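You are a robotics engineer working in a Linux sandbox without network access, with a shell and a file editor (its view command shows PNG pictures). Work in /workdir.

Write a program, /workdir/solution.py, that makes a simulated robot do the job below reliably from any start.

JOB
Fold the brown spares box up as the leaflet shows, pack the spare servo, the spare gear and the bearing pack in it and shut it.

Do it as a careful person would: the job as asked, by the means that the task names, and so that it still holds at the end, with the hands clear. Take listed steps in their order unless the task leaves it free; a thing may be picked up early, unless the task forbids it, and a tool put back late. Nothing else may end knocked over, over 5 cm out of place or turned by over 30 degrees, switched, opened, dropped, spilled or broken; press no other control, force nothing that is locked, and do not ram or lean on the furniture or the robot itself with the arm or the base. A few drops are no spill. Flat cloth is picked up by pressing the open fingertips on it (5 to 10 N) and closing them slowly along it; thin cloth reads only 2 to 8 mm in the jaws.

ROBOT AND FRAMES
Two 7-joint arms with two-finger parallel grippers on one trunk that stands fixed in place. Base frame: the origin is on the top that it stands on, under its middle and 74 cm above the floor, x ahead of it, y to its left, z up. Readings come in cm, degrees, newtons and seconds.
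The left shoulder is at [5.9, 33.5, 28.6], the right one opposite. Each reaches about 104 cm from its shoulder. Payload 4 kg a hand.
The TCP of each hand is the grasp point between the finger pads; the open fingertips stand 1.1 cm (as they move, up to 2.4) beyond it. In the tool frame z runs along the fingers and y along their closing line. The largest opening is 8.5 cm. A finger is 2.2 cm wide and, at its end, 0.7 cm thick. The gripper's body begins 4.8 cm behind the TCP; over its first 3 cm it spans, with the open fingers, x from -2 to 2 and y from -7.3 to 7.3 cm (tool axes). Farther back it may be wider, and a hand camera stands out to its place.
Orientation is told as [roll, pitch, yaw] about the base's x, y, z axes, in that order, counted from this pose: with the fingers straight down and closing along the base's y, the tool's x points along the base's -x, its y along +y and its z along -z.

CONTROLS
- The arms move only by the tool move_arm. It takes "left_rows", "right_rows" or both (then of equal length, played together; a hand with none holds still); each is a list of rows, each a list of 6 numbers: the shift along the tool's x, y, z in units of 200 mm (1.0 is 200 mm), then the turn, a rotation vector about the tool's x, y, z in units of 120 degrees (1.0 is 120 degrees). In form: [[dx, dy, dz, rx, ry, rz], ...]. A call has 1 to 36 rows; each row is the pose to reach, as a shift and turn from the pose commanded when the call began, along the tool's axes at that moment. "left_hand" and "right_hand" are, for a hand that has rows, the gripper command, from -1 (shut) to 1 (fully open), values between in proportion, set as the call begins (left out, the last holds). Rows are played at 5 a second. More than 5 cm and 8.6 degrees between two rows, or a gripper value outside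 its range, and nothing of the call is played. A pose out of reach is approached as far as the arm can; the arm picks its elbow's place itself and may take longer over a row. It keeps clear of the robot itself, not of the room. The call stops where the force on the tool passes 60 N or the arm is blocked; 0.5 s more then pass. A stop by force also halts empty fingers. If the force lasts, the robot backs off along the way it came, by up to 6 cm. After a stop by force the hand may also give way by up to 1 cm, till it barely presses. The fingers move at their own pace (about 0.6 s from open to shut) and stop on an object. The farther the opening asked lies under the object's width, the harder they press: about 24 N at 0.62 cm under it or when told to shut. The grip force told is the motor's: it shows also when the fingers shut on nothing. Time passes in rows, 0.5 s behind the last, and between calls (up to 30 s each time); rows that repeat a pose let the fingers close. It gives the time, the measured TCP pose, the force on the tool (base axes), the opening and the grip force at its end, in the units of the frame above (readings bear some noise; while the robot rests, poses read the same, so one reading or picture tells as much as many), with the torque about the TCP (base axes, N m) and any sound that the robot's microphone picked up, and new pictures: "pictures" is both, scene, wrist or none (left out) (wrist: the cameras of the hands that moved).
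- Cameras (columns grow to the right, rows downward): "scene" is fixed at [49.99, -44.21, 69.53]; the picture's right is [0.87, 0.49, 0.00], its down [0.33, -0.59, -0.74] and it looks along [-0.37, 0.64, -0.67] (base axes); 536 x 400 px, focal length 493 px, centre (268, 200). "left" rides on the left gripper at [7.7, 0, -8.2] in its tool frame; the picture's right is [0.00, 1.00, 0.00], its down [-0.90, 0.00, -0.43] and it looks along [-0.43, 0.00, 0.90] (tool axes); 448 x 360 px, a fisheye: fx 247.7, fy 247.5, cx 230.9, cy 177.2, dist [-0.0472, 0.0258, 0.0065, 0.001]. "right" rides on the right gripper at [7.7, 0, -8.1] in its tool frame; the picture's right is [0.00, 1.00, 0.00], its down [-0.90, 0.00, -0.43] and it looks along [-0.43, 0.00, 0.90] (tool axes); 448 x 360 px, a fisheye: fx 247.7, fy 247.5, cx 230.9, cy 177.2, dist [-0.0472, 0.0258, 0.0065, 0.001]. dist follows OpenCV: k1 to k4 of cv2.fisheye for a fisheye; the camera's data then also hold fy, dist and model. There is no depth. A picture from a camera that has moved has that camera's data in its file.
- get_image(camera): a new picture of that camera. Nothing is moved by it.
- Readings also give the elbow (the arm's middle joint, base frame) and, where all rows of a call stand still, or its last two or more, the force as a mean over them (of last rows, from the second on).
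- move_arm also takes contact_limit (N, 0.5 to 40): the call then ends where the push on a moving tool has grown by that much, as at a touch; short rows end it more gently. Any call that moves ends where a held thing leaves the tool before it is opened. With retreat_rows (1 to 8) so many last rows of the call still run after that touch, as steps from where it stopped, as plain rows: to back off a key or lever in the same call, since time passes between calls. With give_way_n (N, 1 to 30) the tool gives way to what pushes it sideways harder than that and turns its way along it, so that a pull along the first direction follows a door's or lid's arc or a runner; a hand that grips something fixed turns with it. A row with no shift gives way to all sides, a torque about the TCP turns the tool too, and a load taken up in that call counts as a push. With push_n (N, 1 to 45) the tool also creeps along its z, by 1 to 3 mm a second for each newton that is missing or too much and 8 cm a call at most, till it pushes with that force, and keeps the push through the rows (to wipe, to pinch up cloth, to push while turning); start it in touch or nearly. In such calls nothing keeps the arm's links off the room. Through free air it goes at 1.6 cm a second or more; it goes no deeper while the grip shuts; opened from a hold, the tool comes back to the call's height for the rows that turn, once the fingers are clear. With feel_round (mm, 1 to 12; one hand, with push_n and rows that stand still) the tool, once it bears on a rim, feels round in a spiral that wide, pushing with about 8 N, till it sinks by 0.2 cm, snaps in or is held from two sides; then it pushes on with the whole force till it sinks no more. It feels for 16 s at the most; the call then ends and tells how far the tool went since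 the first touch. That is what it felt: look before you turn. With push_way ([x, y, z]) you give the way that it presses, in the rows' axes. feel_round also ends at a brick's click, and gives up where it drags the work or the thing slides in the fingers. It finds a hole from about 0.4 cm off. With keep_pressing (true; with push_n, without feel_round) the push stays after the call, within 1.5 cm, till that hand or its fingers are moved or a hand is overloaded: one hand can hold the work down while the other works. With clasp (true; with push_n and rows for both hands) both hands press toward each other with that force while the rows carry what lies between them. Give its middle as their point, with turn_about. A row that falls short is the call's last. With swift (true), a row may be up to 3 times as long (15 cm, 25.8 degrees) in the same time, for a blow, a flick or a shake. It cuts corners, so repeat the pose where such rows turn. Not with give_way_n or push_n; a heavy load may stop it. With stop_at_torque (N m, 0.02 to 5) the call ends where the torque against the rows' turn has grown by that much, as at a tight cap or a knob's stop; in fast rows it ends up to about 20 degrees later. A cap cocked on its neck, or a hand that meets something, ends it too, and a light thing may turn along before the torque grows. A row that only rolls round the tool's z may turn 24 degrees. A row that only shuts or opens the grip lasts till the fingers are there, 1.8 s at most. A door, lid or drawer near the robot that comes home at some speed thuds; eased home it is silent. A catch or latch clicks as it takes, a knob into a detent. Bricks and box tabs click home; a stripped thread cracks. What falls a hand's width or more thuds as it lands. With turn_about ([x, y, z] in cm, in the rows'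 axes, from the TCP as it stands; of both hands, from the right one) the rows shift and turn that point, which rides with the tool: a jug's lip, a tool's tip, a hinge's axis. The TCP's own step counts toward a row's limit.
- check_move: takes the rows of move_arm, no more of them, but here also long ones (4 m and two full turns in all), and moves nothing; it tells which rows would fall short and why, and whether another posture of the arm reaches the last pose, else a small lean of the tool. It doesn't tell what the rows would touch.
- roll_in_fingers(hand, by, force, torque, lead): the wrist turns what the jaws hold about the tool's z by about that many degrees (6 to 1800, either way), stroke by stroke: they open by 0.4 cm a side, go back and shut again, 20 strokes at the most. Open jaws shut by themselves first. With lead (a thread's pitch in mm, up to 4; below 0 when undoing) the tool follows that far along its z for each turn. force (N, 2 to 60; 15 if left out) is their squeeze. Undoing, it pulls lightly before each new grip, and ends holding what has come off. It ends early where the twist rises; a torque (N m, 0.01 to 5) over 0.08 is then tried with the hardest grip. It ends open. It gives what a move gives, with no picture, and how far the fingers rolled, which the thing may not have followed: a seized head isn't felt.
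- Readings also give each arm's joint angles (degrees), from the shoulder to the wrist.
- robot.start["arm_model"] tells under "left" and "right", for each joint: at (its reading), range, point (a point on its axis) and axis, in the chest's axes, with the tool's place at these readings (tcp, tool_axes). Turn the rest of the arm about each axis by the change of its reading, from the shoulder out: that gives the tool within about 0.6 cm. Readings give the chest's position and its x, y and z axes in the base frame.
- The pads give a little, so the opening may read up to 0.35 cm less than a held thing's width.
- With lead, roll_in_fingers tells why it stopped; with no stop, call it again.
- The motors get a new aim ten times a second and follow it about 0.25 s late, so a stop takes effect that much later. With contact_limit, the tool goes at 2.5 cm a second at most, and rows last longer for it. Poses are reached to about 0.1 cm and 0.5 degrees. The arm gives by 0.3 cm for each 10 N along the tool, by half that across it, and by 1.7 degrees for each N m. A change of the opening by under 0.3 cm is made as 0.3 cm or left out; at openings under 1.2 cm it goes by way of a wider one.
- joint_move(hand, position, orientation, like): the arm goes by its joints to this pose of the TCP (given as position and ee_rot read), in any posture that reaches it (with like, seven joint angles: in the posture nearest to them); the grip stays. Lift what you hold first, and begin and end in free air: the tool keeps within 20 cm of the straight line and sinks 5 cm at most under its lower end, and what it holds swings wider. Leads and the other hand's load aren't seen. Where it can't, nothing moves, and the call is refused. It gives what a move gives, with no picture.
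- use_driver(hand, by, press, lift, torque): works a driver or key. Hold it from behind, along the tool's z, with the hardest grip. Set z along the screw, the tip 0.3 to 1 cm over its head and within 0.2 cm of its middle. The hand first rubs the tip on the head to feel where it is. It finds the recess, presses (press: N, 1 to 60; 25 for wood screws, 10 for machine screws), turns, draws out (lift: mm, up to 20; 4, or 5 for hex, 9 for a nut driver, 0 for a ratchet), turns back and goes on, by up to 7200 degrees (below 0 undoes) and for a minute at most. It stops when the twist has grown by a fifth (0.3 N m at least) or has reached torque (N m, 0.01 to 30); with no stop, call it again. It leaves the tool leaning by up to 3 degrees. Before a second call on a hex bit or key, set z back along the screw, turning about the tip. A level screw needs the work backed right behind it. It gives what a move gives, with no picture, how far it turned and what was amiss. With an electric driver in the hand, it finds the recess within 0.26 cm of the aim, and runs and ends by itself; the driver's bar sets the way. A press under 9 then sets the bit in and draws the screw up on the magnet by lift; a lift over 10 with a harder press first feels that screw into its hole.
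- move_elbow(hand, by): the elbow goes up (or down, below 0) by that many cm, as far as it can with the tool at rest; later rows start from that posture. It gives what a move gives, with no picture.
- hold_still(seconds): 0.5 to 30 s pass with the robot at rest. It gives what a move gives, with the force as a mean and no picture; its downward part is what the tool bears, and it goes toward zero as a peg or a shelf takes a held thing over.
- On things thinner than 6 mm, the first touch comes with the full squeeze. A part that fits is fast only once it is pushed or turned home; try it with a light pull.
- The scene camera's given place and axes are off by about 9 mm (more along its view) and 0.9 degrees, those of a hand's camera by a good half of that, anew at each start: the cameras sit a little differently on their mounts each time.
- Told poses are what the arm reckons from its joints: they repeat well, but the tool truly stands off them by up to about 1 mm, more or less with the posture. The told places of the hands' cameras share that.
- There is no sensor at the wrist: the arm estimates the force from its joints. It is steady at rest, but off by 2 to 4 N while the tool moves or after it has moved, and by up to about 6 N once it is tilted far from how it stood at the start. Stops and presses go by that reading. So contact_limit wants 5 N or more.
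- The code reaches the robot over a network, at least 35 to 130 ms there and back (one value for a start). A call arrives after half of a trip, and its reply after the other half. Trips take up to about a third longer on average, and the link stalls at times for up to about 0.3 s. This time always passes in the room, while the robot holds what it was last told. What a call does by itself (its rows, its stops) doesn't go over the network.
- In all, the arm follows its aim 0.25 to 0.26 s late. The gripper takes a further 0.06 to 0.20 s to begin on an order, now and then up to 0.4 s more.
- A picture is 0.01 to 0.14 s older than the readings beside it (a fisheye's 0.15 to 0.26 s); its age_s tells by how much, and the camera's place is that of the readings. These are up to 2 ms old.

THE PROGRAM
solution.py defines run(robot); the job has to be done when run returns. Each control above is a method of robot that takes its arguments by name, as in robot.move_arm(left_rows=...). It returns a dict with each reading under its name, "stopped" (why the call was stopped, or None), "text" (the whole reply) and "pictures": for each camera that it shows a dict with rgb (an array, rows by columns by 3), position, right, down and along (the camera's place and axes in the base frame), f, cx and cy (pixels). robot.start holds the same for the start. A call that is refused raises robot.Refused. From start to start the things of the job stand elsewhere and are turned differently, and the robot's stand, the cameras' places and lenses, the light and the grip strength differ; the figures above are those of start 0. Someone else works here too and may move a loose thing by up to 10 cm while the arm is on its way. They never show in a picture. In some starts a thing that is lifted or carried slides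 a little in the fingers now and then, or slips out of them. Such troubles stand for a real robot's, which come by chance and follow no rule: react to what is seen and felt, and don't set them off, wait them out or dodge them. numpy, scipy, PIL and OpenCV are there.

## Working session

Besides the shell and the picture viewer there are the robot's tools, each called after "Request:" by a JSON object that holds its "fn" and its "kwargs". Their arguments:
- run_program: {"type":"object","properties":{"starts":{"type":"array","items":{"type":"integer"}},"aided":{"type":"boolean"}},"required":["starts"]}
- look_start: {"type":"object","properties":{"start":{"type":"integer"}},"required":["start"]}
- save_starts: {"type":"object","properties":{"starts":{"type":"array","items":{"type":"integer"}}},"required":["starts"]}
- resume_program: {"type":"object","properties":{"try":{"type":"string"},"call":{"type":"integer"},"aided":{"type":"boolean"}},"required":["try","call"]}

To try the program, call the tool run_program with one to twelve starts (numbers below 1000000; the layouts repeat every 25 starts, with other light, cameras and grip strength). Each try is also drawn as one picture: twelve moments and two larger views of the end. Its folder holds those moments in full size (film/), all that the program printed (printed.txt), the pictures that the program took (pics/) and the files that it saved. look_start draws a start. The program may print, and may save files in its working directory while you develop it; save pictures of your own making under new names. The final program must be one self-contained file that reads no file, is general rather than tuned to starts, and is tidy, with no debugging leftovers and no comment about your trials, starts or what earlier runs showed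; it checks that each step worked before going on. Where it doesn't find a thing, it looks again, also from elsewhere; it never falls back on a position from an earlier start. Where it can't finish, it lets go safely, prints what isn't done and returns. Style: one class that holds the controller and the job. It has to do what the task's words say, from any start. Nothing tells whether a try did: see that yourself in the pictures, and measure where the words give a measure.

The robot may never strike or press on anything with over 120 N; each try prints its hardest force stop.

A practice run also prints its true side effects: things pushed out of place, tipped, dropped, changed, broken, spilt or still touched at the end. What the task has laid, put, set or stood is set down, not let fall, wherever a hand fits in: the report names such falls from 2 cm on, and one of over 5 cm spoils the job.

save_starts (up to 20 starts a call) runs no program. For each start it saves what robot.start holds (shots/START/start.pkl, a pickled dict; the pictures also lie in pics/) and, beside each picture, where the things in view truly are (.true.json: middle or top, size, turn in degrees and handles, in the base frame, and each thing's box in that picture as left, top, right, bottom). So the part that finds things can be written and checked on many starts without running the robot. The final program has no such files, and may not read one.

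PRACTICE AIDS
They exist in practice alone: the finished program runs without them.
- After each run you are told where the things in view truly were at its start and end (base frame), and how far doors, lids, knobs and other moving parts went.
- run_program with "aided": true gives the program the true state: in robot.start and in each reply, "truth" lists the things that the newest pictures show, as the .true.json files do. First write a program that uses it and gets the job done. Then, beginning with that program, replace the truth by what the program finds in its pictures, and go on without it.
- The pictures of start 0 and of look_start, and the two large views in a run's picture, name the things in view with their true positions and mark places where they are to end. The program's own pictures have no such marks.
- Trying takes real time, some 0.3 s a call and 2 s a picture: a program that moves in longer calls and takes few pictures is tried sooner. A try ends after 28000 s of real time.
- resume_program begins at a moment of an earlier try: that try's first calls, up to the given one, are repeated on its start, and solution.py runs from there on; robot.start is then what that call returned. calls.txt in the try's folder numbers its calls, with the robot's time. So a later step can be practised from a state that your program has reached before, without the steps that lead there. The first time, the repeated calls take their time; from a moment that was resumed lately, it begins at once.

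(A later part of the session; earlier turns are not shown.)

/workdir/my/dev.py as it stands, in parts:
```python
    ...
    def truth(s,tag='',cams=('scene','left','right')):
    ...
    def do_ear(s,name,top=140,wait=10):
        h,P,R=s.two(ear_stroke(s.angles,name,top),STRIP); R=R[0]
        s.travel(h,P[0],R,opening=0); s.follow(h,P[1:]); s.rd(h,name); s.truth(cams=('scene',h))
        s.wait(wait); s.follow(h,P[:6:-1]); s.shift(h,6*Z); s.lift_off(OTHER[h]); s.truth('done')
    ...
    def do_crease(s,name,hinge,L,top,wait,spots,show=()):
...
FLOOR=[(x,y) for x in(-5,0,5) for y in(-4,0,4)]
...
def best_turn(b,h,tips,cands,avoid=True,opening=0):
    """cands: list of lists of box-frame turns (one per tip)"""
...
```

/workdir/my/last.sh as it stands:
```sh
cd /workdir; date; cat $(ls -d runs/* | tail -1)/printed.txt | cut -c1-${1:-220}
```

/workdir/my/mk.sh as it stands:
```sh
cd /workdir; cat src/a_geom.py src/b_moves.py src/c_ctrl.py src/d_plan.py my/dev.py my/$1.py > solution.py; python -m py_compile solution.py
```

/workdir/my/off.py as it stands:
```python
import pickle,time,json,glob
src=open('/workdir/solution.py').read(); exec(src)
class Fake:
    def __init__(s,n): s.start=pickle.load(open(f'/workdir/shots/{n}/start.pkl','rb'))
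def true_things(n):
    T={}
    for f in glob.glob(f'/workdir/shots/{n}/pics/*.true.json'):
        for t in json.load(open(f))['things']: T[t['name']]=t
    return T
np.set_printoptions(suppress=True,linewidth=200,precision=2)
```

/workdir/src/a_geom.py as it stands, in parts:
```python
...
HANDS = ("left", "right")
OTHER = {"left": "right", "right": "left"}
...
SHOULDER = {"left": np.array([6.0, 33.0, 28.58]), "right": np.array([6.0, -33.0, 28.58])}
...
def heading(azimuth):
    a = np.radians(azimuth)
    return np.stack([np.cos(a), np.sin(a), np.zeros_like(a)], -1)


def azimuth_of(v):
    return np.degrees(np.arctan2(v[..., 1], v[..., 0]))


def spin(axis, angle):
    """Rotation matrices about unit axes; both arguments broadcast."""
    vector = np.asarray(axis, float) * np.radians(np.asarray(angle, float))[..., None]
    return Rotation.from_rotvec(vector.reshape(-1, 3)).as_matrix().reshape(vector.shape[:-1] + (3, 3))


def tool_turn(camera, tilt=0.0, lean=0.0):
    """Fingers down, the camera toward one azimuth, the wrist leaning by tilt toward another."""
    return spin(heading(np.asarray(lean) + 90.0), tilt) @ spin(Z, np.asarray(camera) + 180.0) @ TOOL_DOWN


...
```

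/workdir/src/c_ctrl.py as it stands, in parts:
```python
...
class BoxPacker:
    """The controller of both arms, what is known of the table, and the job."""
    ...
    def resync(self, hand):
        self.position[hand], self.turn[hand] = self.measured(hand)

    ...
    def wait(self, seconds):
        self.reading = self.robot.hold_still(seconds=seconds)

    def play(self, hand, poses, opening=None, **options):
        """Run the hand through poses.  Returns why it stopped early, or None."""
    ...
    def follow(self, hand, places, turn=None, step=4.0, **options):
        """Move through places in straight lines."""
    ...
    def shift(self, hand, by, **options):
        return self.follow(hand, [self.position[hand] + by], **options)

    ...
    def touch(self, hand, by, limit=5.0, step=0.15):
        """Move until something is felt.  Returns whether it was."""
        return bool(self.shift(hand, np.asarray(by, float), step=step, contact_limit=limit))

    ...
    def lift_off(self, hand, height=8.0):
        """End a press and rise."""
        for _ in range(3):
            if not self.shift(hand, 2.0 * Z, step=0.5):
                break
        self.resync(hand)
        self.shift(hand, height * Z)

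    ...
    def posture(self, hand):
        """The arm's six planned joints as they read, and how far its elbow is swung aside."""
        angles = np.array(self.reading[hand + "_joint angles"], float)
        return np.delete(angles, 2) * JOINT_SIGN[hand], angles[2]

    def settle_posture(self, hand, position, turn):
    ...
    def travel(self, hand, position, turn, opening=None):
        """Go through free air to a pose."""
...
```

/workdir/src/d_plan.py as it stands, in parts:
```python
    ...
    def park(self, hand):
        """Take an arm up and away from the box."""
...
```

View /workdir/my/orthoall.png

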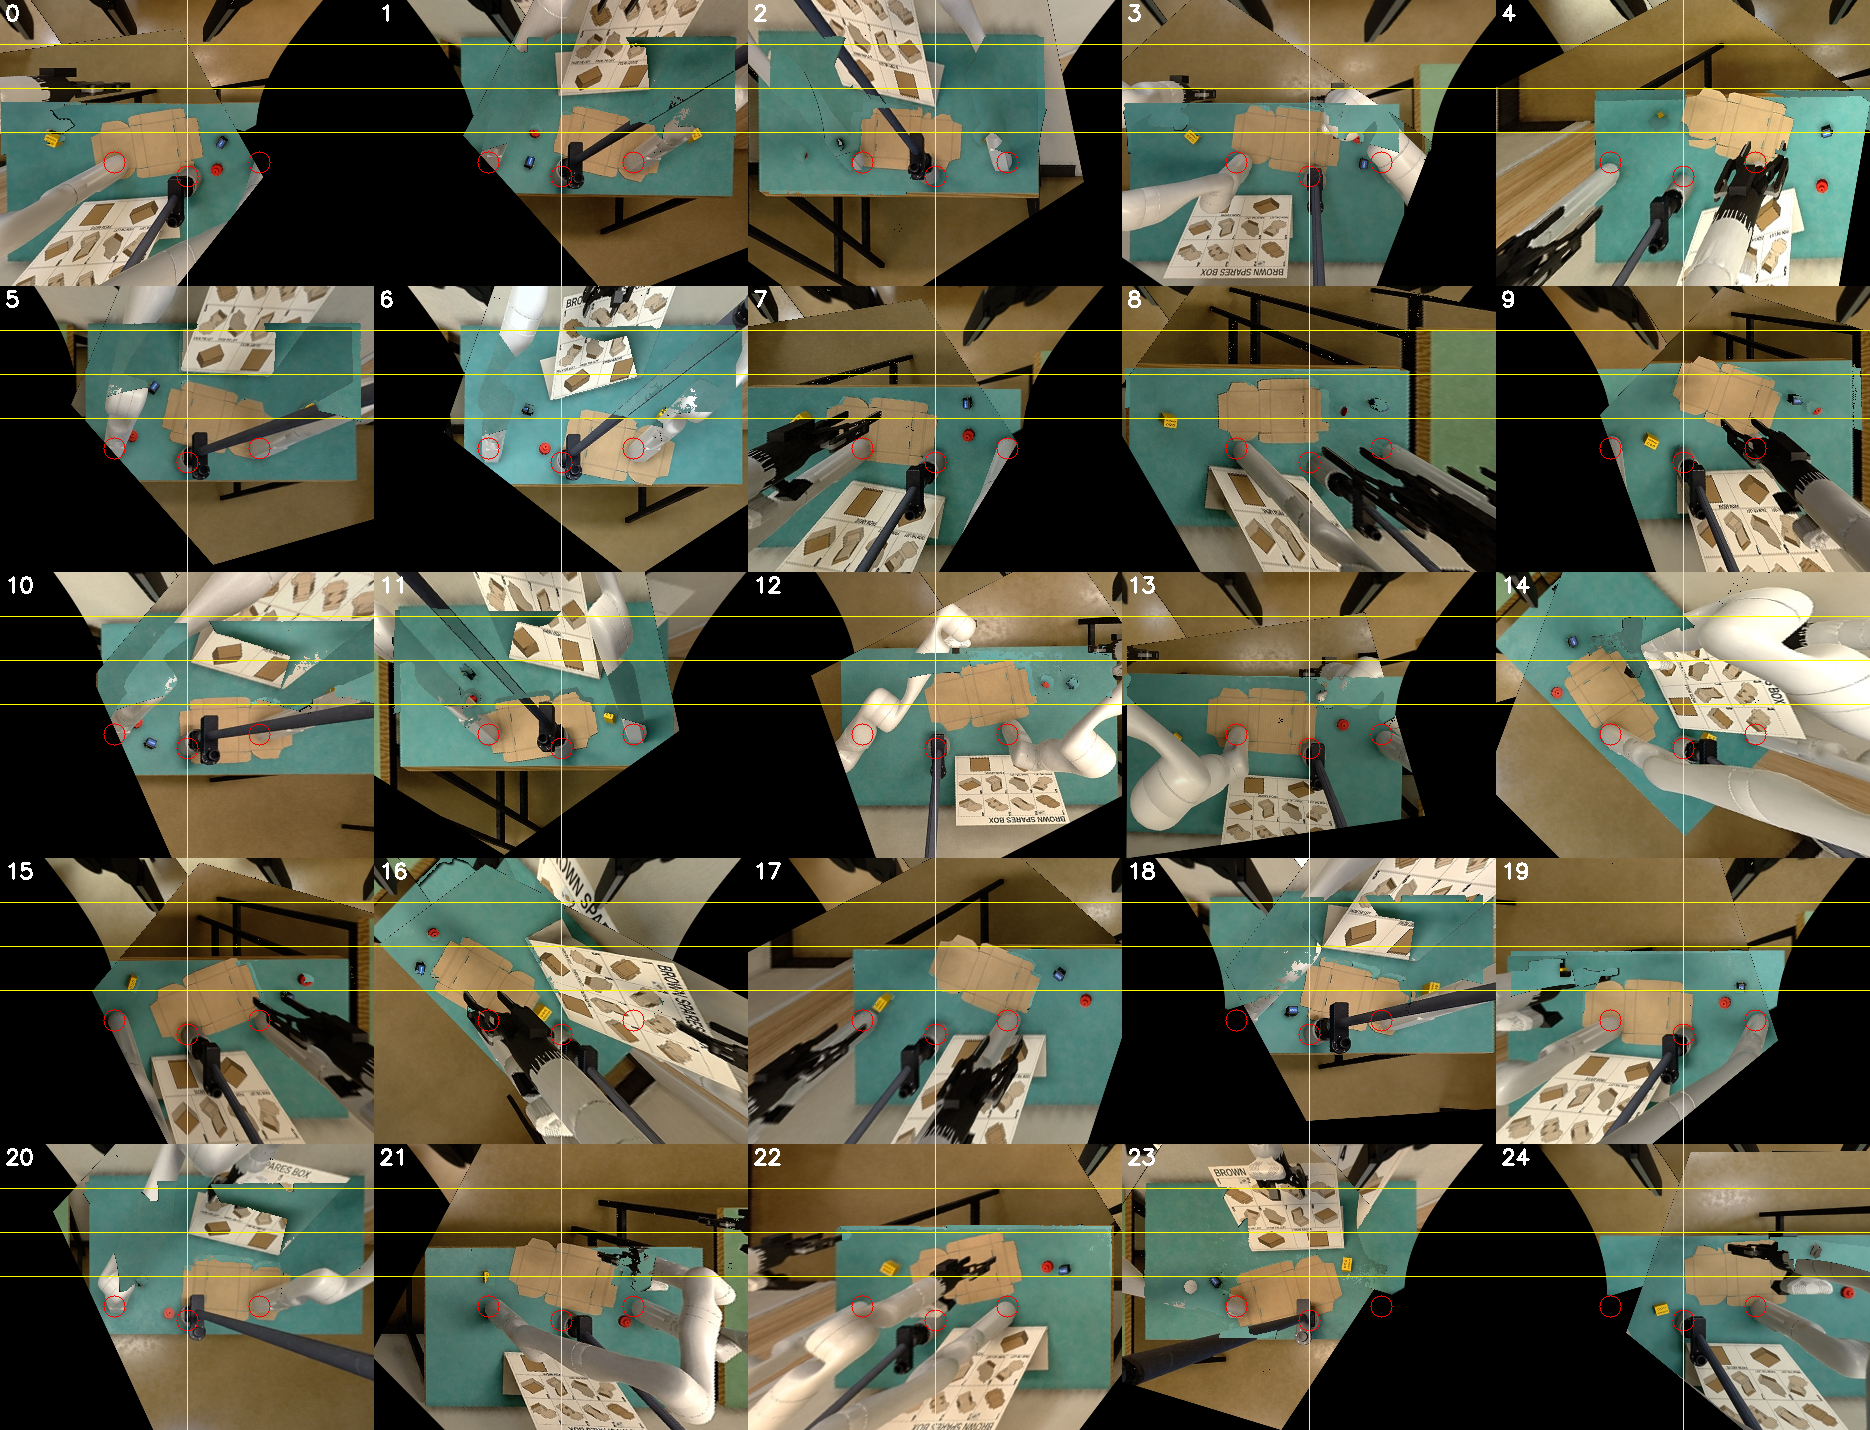

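View /workdir/my/leafA.png

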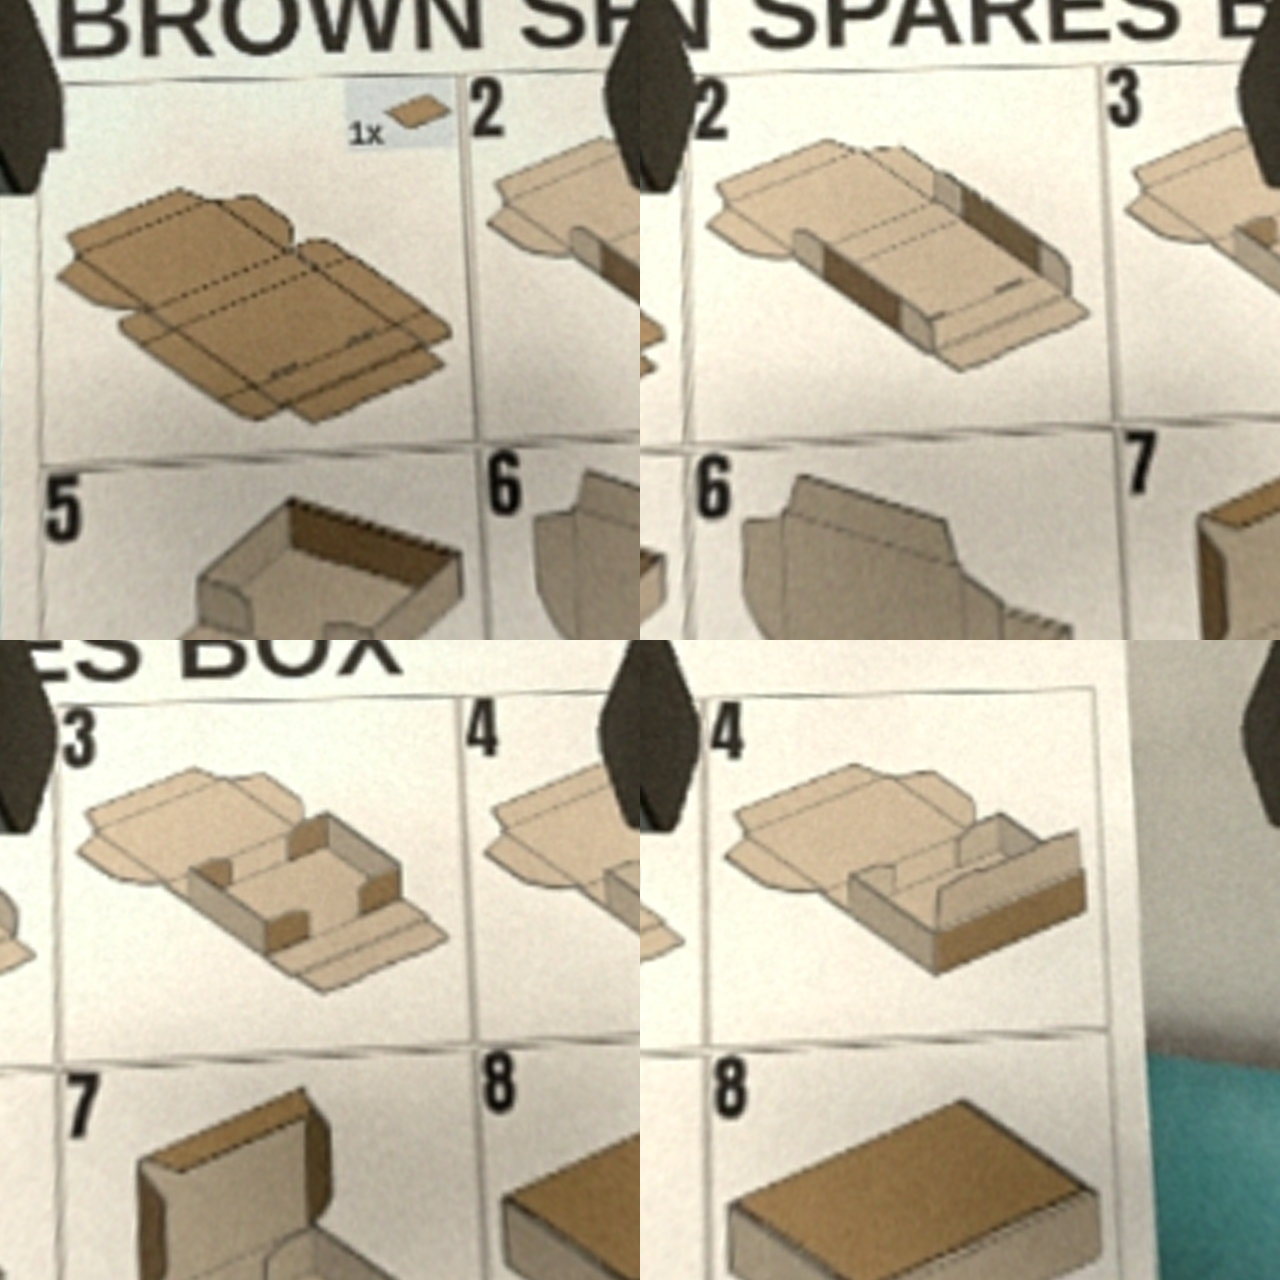

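```bash
cd /workdir; cat > my/e37.py <<'EOF'
def drag(b,to):
    for n in range(5):
        d=np.append(to-b.pose[:2],0); L=np.linalg.norm(d)
        if L<1: break
        d=d/L*min(L/0.75,14)
        tips=np.array([[0,3,0.5],[0,3,0.5]])+np.outer([-0.12,0.88],d@spin(Z,b.pose[2]))
        h='right'
        p,R=best_turn(b,h,tips,[tool_turn(c,t,l) for c in range(0,360,90) for t in(0,20) for l in(0,90)])
        b.travel(h,p[0]+5*Z,R[0],opening=0); b.follow(h,[p[0]+0.6*Z]); b.touch(h,-2*Z)
        way=(R[0].T@-Z).tolist(); p0=b.pose.copy()
        b.play(h,[(b.position[h],b.turn[h])]*5,push_n=12,push_way=way); b.resync(h)
        b.shift(h,d,step=0.7,push_n=12,push_way=way); b.resync(h); b.lift_off(h,5); b.truth('dragged'); print(d,b.pose-p0)
def run(robot):
    b=BoxPacker(robot); b.truth()
    b.park('left')
    drag(b,np.array([27,-8]))
    for s,name in((1,'right side'),(-1,'left side')):
        h,P,u=b.do_crease(name,(9.65*s,0),4.8,149,0,FLOOR)
        b.wait(15); b.follow(h,P[:16:-1]); b.shift(h,1.5*u+1.0*Z); b.shift(h,5*Z); b.lift_off(OTHER[h]); b.truth('released')
    for n in('left front ear','right front ear','right back ear','left back ear'):
        b.do_ear(n,155,15)
EOF
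sh my/mk.sh e37
```

```text
(no output)
```

Request:
{"fn": "run_program", "kwargs": {"starts": [22], "aided": true}}

```text
start 22: the program crashed; ended at 151 s after 75 calls; force stops 0; side effects: none; picture: runs/052_start22/film.png
truly, at the start (base frame, cm): brown spares box middle [25.5, -21.3, 0.2], turned 12.0 degrees; spare servo middle [25.2, -60.3, 1.0], turned 97.0 degrees; brown spares box inside top [25.4, -21.1, 0.3], turned 12.0 degrees; spare gear middle [26.5, -52.2, 1.0], turned 30.0 degrees; bearing pack middle [26.1, 18.0, 1.1], turned -119.0 degrees; brown spares box inner wall middle [28.7, -36.5, 0.2], turned to 0.0 degrees (shut 90.0, open 0.0); brown spares box right front ear middle [39.4, -28.8, 0.2], turned to -0.0 degrees (shut 90.0, open 0.0); brown spares box wall top middle [28.1, -33.8, 0.2], turned to -0.0 degrees (shut 90.0, open 0.0); brown spares box front wall middle [27.5, -31.1, 0.2], turned to -0.0 degrees (shut 90.0, open 0.0); brown spares box right back ear middle [35.2, -9.0, 0.2], turned to 0.0 degrees (shut 90.0, open 0.0); brown spares box right lid wing middle [32.1, 0.5, 0.2], turned to 0.0 degrees (shut 90.0, open 0.0); brown spares box right side middle [37.3, -18.8, 0.2], turned to 0.0 degrees (shut 90.0, open 0.0); brown spares box left front ear middle [15.8, -33.8, 0.2], turned to -0.0 degrees (shut 90.0, open 0.0); brown spares box back wall middle [23.4, -11.4, 0.2], turned to -0.0 degrees (shut 90.0, open 0.0); brown spares box lid middle [21.4, -2.1, 0.2], turned to 0.0 degrees (shut 90.0, open 0.0)
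truly, at the end (base frame, cm): brown spares box middle [27.3, -8.0, 0.2], turned 19.0 degrees; spare servo middle [25.2, -60.3, 1.0], turned 97.0 degrees; brown spares box inside top [27.2, -7.8, 0.3], turned 19.0 degrees; spare gear middle [26.5, -52.2, 1.0], turned 30.0 degrees; bearing pack middle [27.9, 24.0, 1.1], turned -141.0 degrees; brown spares box left side middle [17.9, -11.2, 2.6], turned to 83.1 degrees (shut 90.0, open 0.0); brown spares box right side middle [36.7, -4.8, 2.6], turned to 84.3 degrees (shut 90.0, open 0.0); brown spares box right front ear middle [40.0, -14.5, 2.5], turned to -1.2 degrees (shut 90.0, open 0.0); brown spares box front wall middle [30.5, -17.5, 0.2], turned to 0.1 degrees (shut 90.0, open 0.0); brown spares box left front ear middle [21.1, -20.9, 2.5], turned to -1.2 degrees (shut 90.0, open 0.0); brown spares box left back ear middle [14.6, -1.7, 2.5], turned to -1.2 degrees (shut 90.0, open 0.0); brown spares box wall top middle [31.4, -20.1, 0.2], turned to -0.0 degrees (shut 90.0, open 0.0); brown spares box inner wall middle [32.3, -22.7, 0.2], turned to -0.0 degrees (shut 90.0, open 0.0); brown spares box right back ear middle [33.5, 4.7, 2.5], turned to -1.2 degrees (shut 90.0, open 0.0); brown spares box back wall middle [24.0, 1.6, 0.2], turned to -0.0 degrees (shut 90.0, open 0.0); brown spares box left lid wing middle [10.4, 7.3, 0.2], turned to 0.1 degrees (shut 90.0, open 0.0)
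truly, parts that move: brown spares box inner wall turns from 90 (shut) to 0 (open) degrees: 0 at the start, 0 to 0 on the way, -0 at the end; brown spares box right front ear turns from 90 (shut) to 0 (open) degrees: -0 at the start, -14.7 to -0 on the way, -1.2 at the end; brown spares box wall top turns from 90 (shut) to 0 (open) degrees: -0 at the start, -0 to -0 on the way, -0 at the end; brown spares box front wall turns from 90 (shut) to 0 (open) degrees: -0 at the start, -0 to 0.1 on the way, 0.1 at the end; brown spares box right back ear turns from 90 (shut) to 0 (open) degrees: 0 at the start, -14.7 to 0.2 on the way, -1.2 at the end; brown spares box right lid wing turns from 90 (shut) to 0 (open) degrees: 0 at the start, 0 to 0 on the way, 0 at the end; brown spares box right side turns from 90 (shut) to 0 (open) degrees: 0 at the start, 0 to 141.6 on the way, 84.3 at the end; brown spares box left front ear turns from 90 (shut) to 0 (open) degrees: -0 at the start, -10.6 to -0 on the way, -1.2 at the end
 TRUE [ 25.5 -21.3  12. ] 0 {}
best right [ 9.  15.2  4.4  2. ]
dragged TRUE [ 26.6 -11.1  17. ] 0 {}
[ 1.56900024 13.91180212  0.        ] [ 1.1 10.2  5. ]
best right [ 9.  29.6  4.4  2. ]
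dragged TRUE [27.2 -8.  19. ] 0 {}
[0.53333333 4.13333333 0.        ] [0.6 3.1 2. ]
plan 1.3 right [ 1. -0.  0.] [ 0.  0. -1.] [7.6 0.  4.6] hold [-5.8  4.   2.9] [-0.47 -0.87 -0.17] [ 0.34 -0.   -0.94]
hold left t 61.4 box [-5.85  4.03  2.67] lag [0. 0. 0.] F [-1.   8.9 36.1] op 0.0 j3 -6.4 dq 6
edge right t 72.4 box [15.45 -0.02  2.44] lag [0. 0. 0.] F [ 2.2 -0.7 -1.6] op 0.0 j3 -7.4 dq 9
corr [-0.09 -0.03 -0.03]
149 right t 79.2 box [7.84 0.01 5.03] lag [-0.37 -0.01 -0.44] F [ 4.8 -2.5  8.1] op 0.0 j3 -7.2 dq 8
 TRUE [27.1 -8.1 19. ] 0 {'right back ear': -8.5, 'right front ear': -8.5, 'right side': 139.4}
released TRUE [27.1 -8.1 19. ] 0 {'right back ear': -1.2, 'right front ear': -1.2, 'right side': 84.4}
plan 3.4 left [-1.  0.  0.] [ 0.  0. -1.] [-7.6  0.   4.6] hold [ 5.6 -4.6  2.9] [ 0.97  0.03 -0.24] [-0.24  0.24 -0.94]
hold right t 111.0 box [ 5.65 -4.6   2.72] lag [0. 0. 0.] F [-6.  -3.6 36.1] op 0.0 j3 -15.5 dq 15
edge left t 120.2 box [-15.43   0.03   2.42] lag [0. 0. 0.] F [-1.7  1.  -0.1] op 0.0 j3 -33.2 dq 39
corr [0.11 0.04 0.02]
149 left t 127.0 box [-7.72 -0.09  5.14] lag [ 0.27  0.09 -0.5 ] F [-5.1  1.4  9.5] op 0.0 j3 -35.7 dq 37
 TRUE [27.4 -8.  19. ] 0 {'left back ear': -6.2, 'left front ear': -6.2, 'left side': 138.2}
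released TRUE [27.3 -8.  19. ] 0 {'left back ear': -1.2, 'left front ear': -1.2, 'left side': 83.1}
Traceback (most recent call last):
  File "solution.py", line 700, in run
    b.do_ear(n,155,15)
    ~~~~~~~~^^^^^^^^^^
  File "solution.py", line 640, in do_ear
    h,P,R=s.two(ear_stroke(s.angles,name,top),STRIP); R=R[0]
          ~~~~~^^^^^^^^^^^^^^^^^^^^^^^^^^^^^^^^^^^^^
  File "solution.py", line 633, in two
    if h is None: raise Unfinished('no plan')
                  ^^^^^^^^^^^^^^^^^^^^^^^^^^^
<run_path>.Unfinished: no plan
```

```bash
cd /workdir; sh my/last.sh; tail -2 $(ls -d runs/* | tail -1)/calls.txt | cut -c1-200
```

```text
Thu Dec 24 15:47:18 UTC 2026
 TRUE [ 25.5 -21.3  12. ] 0 {}
best right [ 9.  15.2  4.4  2. ]
dragged TRUE [ 26.6 -11.1  17. ] 0 {}
[ 1.56900024 13.91180212  0.        ] [ 1.1 10.2  5. ]
best right [ 9.  29.6  4.4  2. ]
dragged TRUE [27.2 -8.  19. ] 0 {}
[0.53333333 4.13333333 0.        ] [0.6 3.1 2. ]
plan 1.3 right [ 1. -0.  0.] [ 0.  0. -1.] [7.6 0.  4.6] hold [-5.8  4.   2.9] [-0.47 -0.87 -0.17] [ 0.34 -0.   -0.94]
hold left t 61.4 box [-5.85  4.03  2.67] lag [0. 0. 0.] F [-1.   8.9 36.1] op 0.0 j3 -6.4 dq 6
edge right t 72.4 box [15.45 -0.02  2.44] lag [0. 0. 0.] F [ 2.2 -0.7 -1.6] op 0.0 j3 -7.4 dq 9
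corr [-0.09 -0.03 -0.03]
149 right t 79.2 box [7.84 0.01 5.03] lag [-0.37 -0.01 -0.44] F [ 4.8 -2.5  8.1] op 0.0 j3 -7.2 dq 8
 TRUE [27.1 -8.1 19. ] 0 {'right back ear': -8.5, 'right front ear': -8.5, 'right side': 139.4}
released TRUE [27.1 -8.1 19. ] 0 {'right back ear': -1.2, 'right front ear': -1.2, 'right side': 84.4}
plan 3.4 left [-1.  0.  0.] [ 0.  0. -1.] [-7.6  0.   4.6] hold [ 5.6 -4.6  2.9] [ 0.97  0.03 -0.24] [-0.24  0.24 -0.94]
hold right t 111.0 box [ 5.65 -4.6   2.72] lag [0. 0. 0.] F [-6.  -3.6 36.1] op 0.0 j3 -15.5 dq 15
edge left t 120.2 box [-15.43   0.03   2.42] lag [0. 0. 0.] F [-1.7  1.  -0.1] op 0.0 j3 -33.2 dq 39
corr [0.11 0.04 0.02]
149 left t 127.0 box [-7.72 -0.09  5.14] lag [ 0.27  0.09 -0.5 ] F [-5.1  1.4  9.5] op 0.0 j3 -35.7 dq 37
 TRUE [27.4 -8.  19. ] 0 {'left back ear': -6.2, 'left front ear': -6.2, 'left side': 138.2}
released TRUE [27.3 -8.  19. ] 0 {'left back ear': -1.2, 'left front ear': -1.2, 'left side': 83.1}
Traceback (most recent call last):
  File "solution.py", line 700, in run
    b.do_ear(n,155,15)
    ~~~~~~~~^^^^^^^^^^
  File "solution.py", line 640, in do_ear
    h,P,R=s.two(ear_stroke(s.angles,name,top),STRIP); R=R[0]
          ~~~~~^^^^^^^^^^^^^^^^^^^^^^^^^^^^^^^^^^^^^
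  File "solution.py", line 633, in two
    if h is None: raise Unfinished('no plan')
                  ^^^^^^^^^^^^^^^^^^^^^^^^^^^
<run_path>.Unfinished: no plan
74 150.7 s get_image
75 150.7 s get_image
```

```bash
cd /workdir; cat > my/t2.py <<'EOF'
exec(open('my/off.py').read())
for n in range(25):
    f=Fake(n); s=f.start; T=true_things(n); p=s['pictures']['scene']
    L=T.get('box leaflet')
    print(n,*[np.round(s[h+'_position']) for h in HANDS],*[np.round(s[h+'_ee_rot']) for h in HANDS],*[np.round(s[h+'_joint angles']).astype(int) for h in HANDS],'cam',np.round(p['position']),round(p['f']),L and (L['centre'][:2],L['yaw']))
print({k:v for k,v in s['pictures']['left'].items() if k!='rgb'})
EOF
python my/t2.py; cat runs/052_start22/calls.txt | head -30 | cut -c1-150; ls -la --time-style=full-iso runs/052_start22 runs/052_start22/pics | head -30
```

```text
0 [36. 49. 33.] [45.  9. 24.] [ 0. -0. -0.] [ 0.  0. -0.] [  -7    4   23   98   -2   78 -150] [ 49  39   4  63  -3  79 135] cam [ 50. -44.  70.] 493 None
1 [38. -1. 28.] [ 42. -50.  31.] [ 0.  0. -0.] [0. 0. 0.] [ 42  23  -7  83   3  74 130] [   8   15   44   92  -10   78 -143] cam [-56.  52.  95.] 550 ([46.6, -17.8], -85.0)
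2 [ 6. 68. 34.] [37.  4. 33.] [-0. -0.  0.] [0. 0. 0.] [-81   5  10  95  -1  80 -89] [ 52  24   4  71  -2  85 132] cam [-102.  -56.  115.] 550 ([43.7, 15.2], -103.0)
3 [39. 38. 32.] [37. -5. 32.] [ 0. -0.  0.] [0. 0. 0.] [107 -37  74 101  36  90 144] [ 34  16 -10  85   3  80 136] cam [ 43.   1. 103.] 400 None
4 [37. -7. 34.] [ 46. -50.  29.] [0. 0. 0.] [ 0.  0. -0.] [ 54  27   3  64  -1  88 129] [   8   22   43   88  -15   76 -143] cam [ 90. -69.  72.] 420 None
5 [54.  8. 30.] [ 44. -45.  33.] [0. 0. 0.] [0. 0. 0.] [ 15  35 -27  61  15  86 142] [  27   18   62   90  -16   82 -144] cam [-31.  44.  77.] 411 ([50.0, -18.7], -93.0)
6 [38. -1. 28.] [ 42. -64.  31.] [0. 0. 0.] [0. 0. 0.] [ 43  24  -7  83   3  74 130] [ -28   24   20   76   -8   82 -132] cam [-58.  41. 108.] 550 ([43.7, -11.5], -75.0)
7 [44. 57. 30.] [38.  1. 25.] [0. 0. 0.] [0. 0. 0.] [ -12   21   30   84  -10   78 -138] [ 48  24   0  86   0  70 133] cam [ 65. -50.  64.] 481 None
8 [50. 50. 32.] [37.  5. 26.] [0. 0. 0.] [ 0.  0. -0.] [   5   26   44   76  -18   84 -143] [ 51  27   0  79   0  74 130] cam [101. 122.  67.] 550 None
9 [37. -3. 24.] [ 40. -49.  31.] [0. 0. 0.] [0. 0. 0.] [ 44  26  -7  85   3  69 128] [  10   10   43   96   -7   76 -146] cam [76. 36. 63.] 436 None
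10 [45. -8. 31.] [ 42. -63.  28.] [0. 0. 0.] [-0.  0.  0.] [ 50  37  10  54  -6  90 137] [ -32   23   12   84   -5   74 -136] cam [-24.  58.  71.] 431 ([39.0, -23.3], -107.0)
11 [40. 51. 34.] [38.  0. 31.] [0. 0. 0.] [ 0.  0. -0.] [  -9   10   23   90   -4   81 -148] [ 46  21   0  79   0  80 133] cam [-77. -54.  80.] 550 ([43.5, 1.6], -103.0)
12 [54. -8. 31.] [ 44. -61.  30.] [ 0. -0.  0.] [ 0.  0. -0.] [ 42  49   4  31  -3 100 141] [ -18   24   28   79  -12   79 -134] cam [ 54.  -6. 142.] 547 None
13 [42. 63. 33.] [37.  5. 27.] [ 0. -0.  0.] [0. 0. 0.] [ -23   22   25   77   -9   83 -132] [ 51  27   1  78   0  76 130] cam [ 42.  27. 106.] 486 None
14 [46. 51. 28.] [46.  5. 23.] [0. 0. 0.] [-0.  0. -0.] [   4   22   42   90  -15   74 -140] [ 43  36   0  70   0  74 137] cam [42. 87. 85.] 370 ([31.5, 2.3], -155.0)
15 [37. -4. 25.] [ 42. -62.  28.] [0. 0. 0.] [0. 0. 0.] [ 39  28 -17  82   8  71 123] [ -29   23   14   83   -6   75 -136] cam [75. 50. 65.] 495 None
16 [44. 57. 29.] [38.  1. 30.] [-0. -0.  0.] [0. 0. 0.] [ -14   22   27   85  -10   75 -138] [ 47  22   0  81   0  77 133] cam [80. 90. 68.] 436 ([31.6, -3.4], -150.0)
17 [37. -4. 27.] [ 43. -58.  33.] [ 0. -0.  0.] [0. 0. 0.] [ 54  26   7  80  -3  74 133] [ -14   19   31   80  -10   83 -136] cam [ 111. -100.   82.] 550 None
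18 [38. -1. 28.] [ 43. -57.  25.] [0. 0. 0.] [0. 0. 0.] [ 45  23  -4  83   2  74 131] [ -16   22   25   92  -10   68 -138] cam [-25.  57.  63.] 484 ([44.4, -25.4], -98.0)
19 [43. 46. 33.] [37.  5. 30.] [0. 0. 0.] [0. 0. 0.] [  14   12   42   91   -8   80 -151] [ 52  26   3  73  -1  81 130] cam [ 49. -50.  80.] 439 None
20 [37. -4. 23.] [ 43. -62.  25.] [-0.  0.  0.] [0. 0. 0.] [ 46  27  -4  85   2  68 129] [ -28   25   16   85   -7   71 -135] cam [-11.  33.  96.] 330 ([41.5, -22.0], -103.0)
21 [38.  1. 25.] [ 50. -36.  26.] [0. 0. 0.] [ 0. -0.  0.] [ 51  22   8  90  -3  69 138] [  36   30   62   91  -27   76 -150] cam [ 71. 100. 144.] 550 None
22 [54. -0. 30.] [ 44. -47.  26.] [0. 0. 0.] [ 0.  0. -0.] [ 26  42 -22  48  15  92 138] [  10   18   40   97  -12   69 -146] cam [  96. -135.  116.] 550 None
23 [ 6. 68. 32.] [38.  0. 27.] [0. 0. 0.] [ 0. -0.  0.] [-82   5   8  98  -1  77 -89] [ 46  22   0  86   0  72 134] cam [-13. -24.  93.] 456 ([41.9, 5.5], -88.0)
24 [37. -5. 28.] [ 47. -53.  30.] [ 0.  0. -0.] [0. 0. 0.] [ 54  26   6  78  -3  76 132] [  -1   22   37   84  -14   78 -141] cam [45. 38. 81.] 487 None
{'position': array([29.64, -4.85, 35.58]), 'right': array([ 0.,  1., -0.]), 'down': array([ 0.9 , -0.  ,  0.43]), 'along': array([ 0.43, -0.  , -0.9 ]), 'f': 247.7, 'cx': 230.9, 'cy': 177.2, 'fy': 247.5, 'dist': array([-0.05,  0.03,  0.01,  0.  ]), 'model': 'fisheye', 'age_s': 0.208}
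1 0.1 s get_image
2 0.1 s get_image
3 0.4 s get_image
4 8.2 s move_arm
5 10.5 s move_arm
6 11.3 s move_arm
7 19.0 s move_arm
8 21.6 s move_arm
9 22.3 s move_arm
10 23.3 s move_arm
11 25.0 s move_arm
12 26.6 s move_arm
13 31.3 s move_arm
14 32.7 s move_arm
15 33.6 s move_arm
16 33.7 s get_image
17 33.7 s get_image
18 33.8 s get_image
19 34.6 s move_arm
20 35.4 s move_arm
21 36.3 s move_arm
22 38.1 s move_arm
23 39.6 s move_arm
24 41.4 s move_arm
25 42.7 s move_arm
26 43.7 s move_arm
27 43.7 s get_image
28 43.8 s get_image
29 43.8 s get_image
30 49.5 s move_arm
runs/052_start22:
total 1352
drwxr-xr-x  4 agent agent    4096 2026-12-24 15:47:17.602476278 +0000 .
drwxr-xr-x 52 agent agent    4096 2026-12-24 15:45:37.986472076 +0000 ..
-rw-r--r--  1 agent agent    1463 1970-01-01 00:00:00.000000000 +0000 calls.txt
drwxr-xr-x  2 agent agent    4096 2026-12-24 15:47:17.570476277 +0000 film
-rw-r--r--  1 agent agent 1319400 1970-01-01 00:00:00.000000000 +0000 film.png
drwxr-xr-x  2 agent agent    4096 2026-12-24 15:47:12.094362456 +0000 pics
-rw-r--r--  1 agent agent    2206 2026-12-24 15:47:12.242476052 +0000 printed.txt
-rw-r--r--  1 agent agent   36727 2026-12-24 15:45:37.995035761 +0000 solution.py

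runs/052_start22/pics:
total 5696
drwxr-xr-x 2 agent agent   4096 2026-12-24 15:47:12.094362456 +0000 .
drwxr-xr-x 4 agent agent   4096 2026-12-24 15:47:17.602476278 +0000 ..
-rw-r--r-- 1 agent agent    268 1970-01-01 00:00:00.000000000 +0000 000_left.json
-rw-r--r-- 1 agent agent 232597 1970-01-01 00:00:00.000000000 +0000 000_left.png
-rw-r--r-- 1 agent agent    266 1970-01-01 00:00:00.000000000 +0000 000_right.json
-rw-r--r-- 1 agent agent 240538 1970-01-01 00:00:00.000000000 +0000 000_right.png
-rw-r--r-- 1 agent agent    195 1970-01-01 00:00:00.000000000 +0000 000_scene.json
-rw-r--r-- 1 agent agent 300890 1970-01-01 00:00:00.000000000 +0000 000_scene.png
-rw-r--r-- 1 agent agent    195 1970-01-01 00:00:00.000000000 +0000 001_scene.json
-rw-r--r-- 1 agent agent 300762 1970-01-01 00:00:00.000000000 +0000 001_scene.png
-rw-r--r-- 1 agent agent    269 1970-01-01 00:00:00.000000000 +0000 002_left.json
-rw-r--r-- 1 agent agent 231741 1970-01-01 00:00:00.000000000 +0000 002_left.png
-rw-r--r-- 1 agent agent    266 1970-01-01 00:00:00.000000000 +0000 003_right.json
-rw-r--r-- 1 agent agent 239282 1970-01-01 00:00:00.000000000 +0000 003_right.png
-rw-r--r-- 1 agent agent    195 1970-01-01 00:00:00.000000000 +0000 020_scene.json
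-rw-r--r-- 1 agent agent 297768 1970-01-01 00:00:00.000000000 +0000 020_scene.png
-rw-r--r-- 1 agent agent    268 1970-01-01 00:00:00.000000000 +0000 021_left.json
```

```bash
cd /workdir; cat > my/e38.py <<'EOF'
import pickle
def run(robot):
    b=BoxPacker(robot); out=[]; T={}
    def snap(c):
        o=robot.get_image(camera=c); out.append((c,o['pictures'][c]))
        for t in o.get('truth',[]): T[t['name']]=t
    for t in robot.start.get('truth',[]): T[t['name']]=t
    for c,p in robot.start['pictures'].items(): out.append((c,p))
    goal={}
    for h in HANDS:
        d=b.position[h]-SHOULDER[h]; az=azimuth_of(d); r=np.clip(np.hypot(*d[:2]),32,40)
        p=SHOULDER[h]*[1,1,0]+r*heading(az)+44*Z; goal[h]=(p,az)
        print(h,b.follow(h,[b.position[h]+6*Z,p]))
    b.wait(0.5)
    for h in HANDS: snap(h)
    for h in HANDS:
        p,az=goal[h]; print(b.settle_posture(h,p,tool_turn(az)), b.posture(h))
    b.wait(0.5)
    for c in('left','right','scene'): snap(c)
    pickle.dump((out,T,{k:v for k,v in b.reading.items() if k not in('pictures','truth')}),open('survey.pkl','wb'))
EOF
sh my/mk.sh e38
```

```text
(no output)
```

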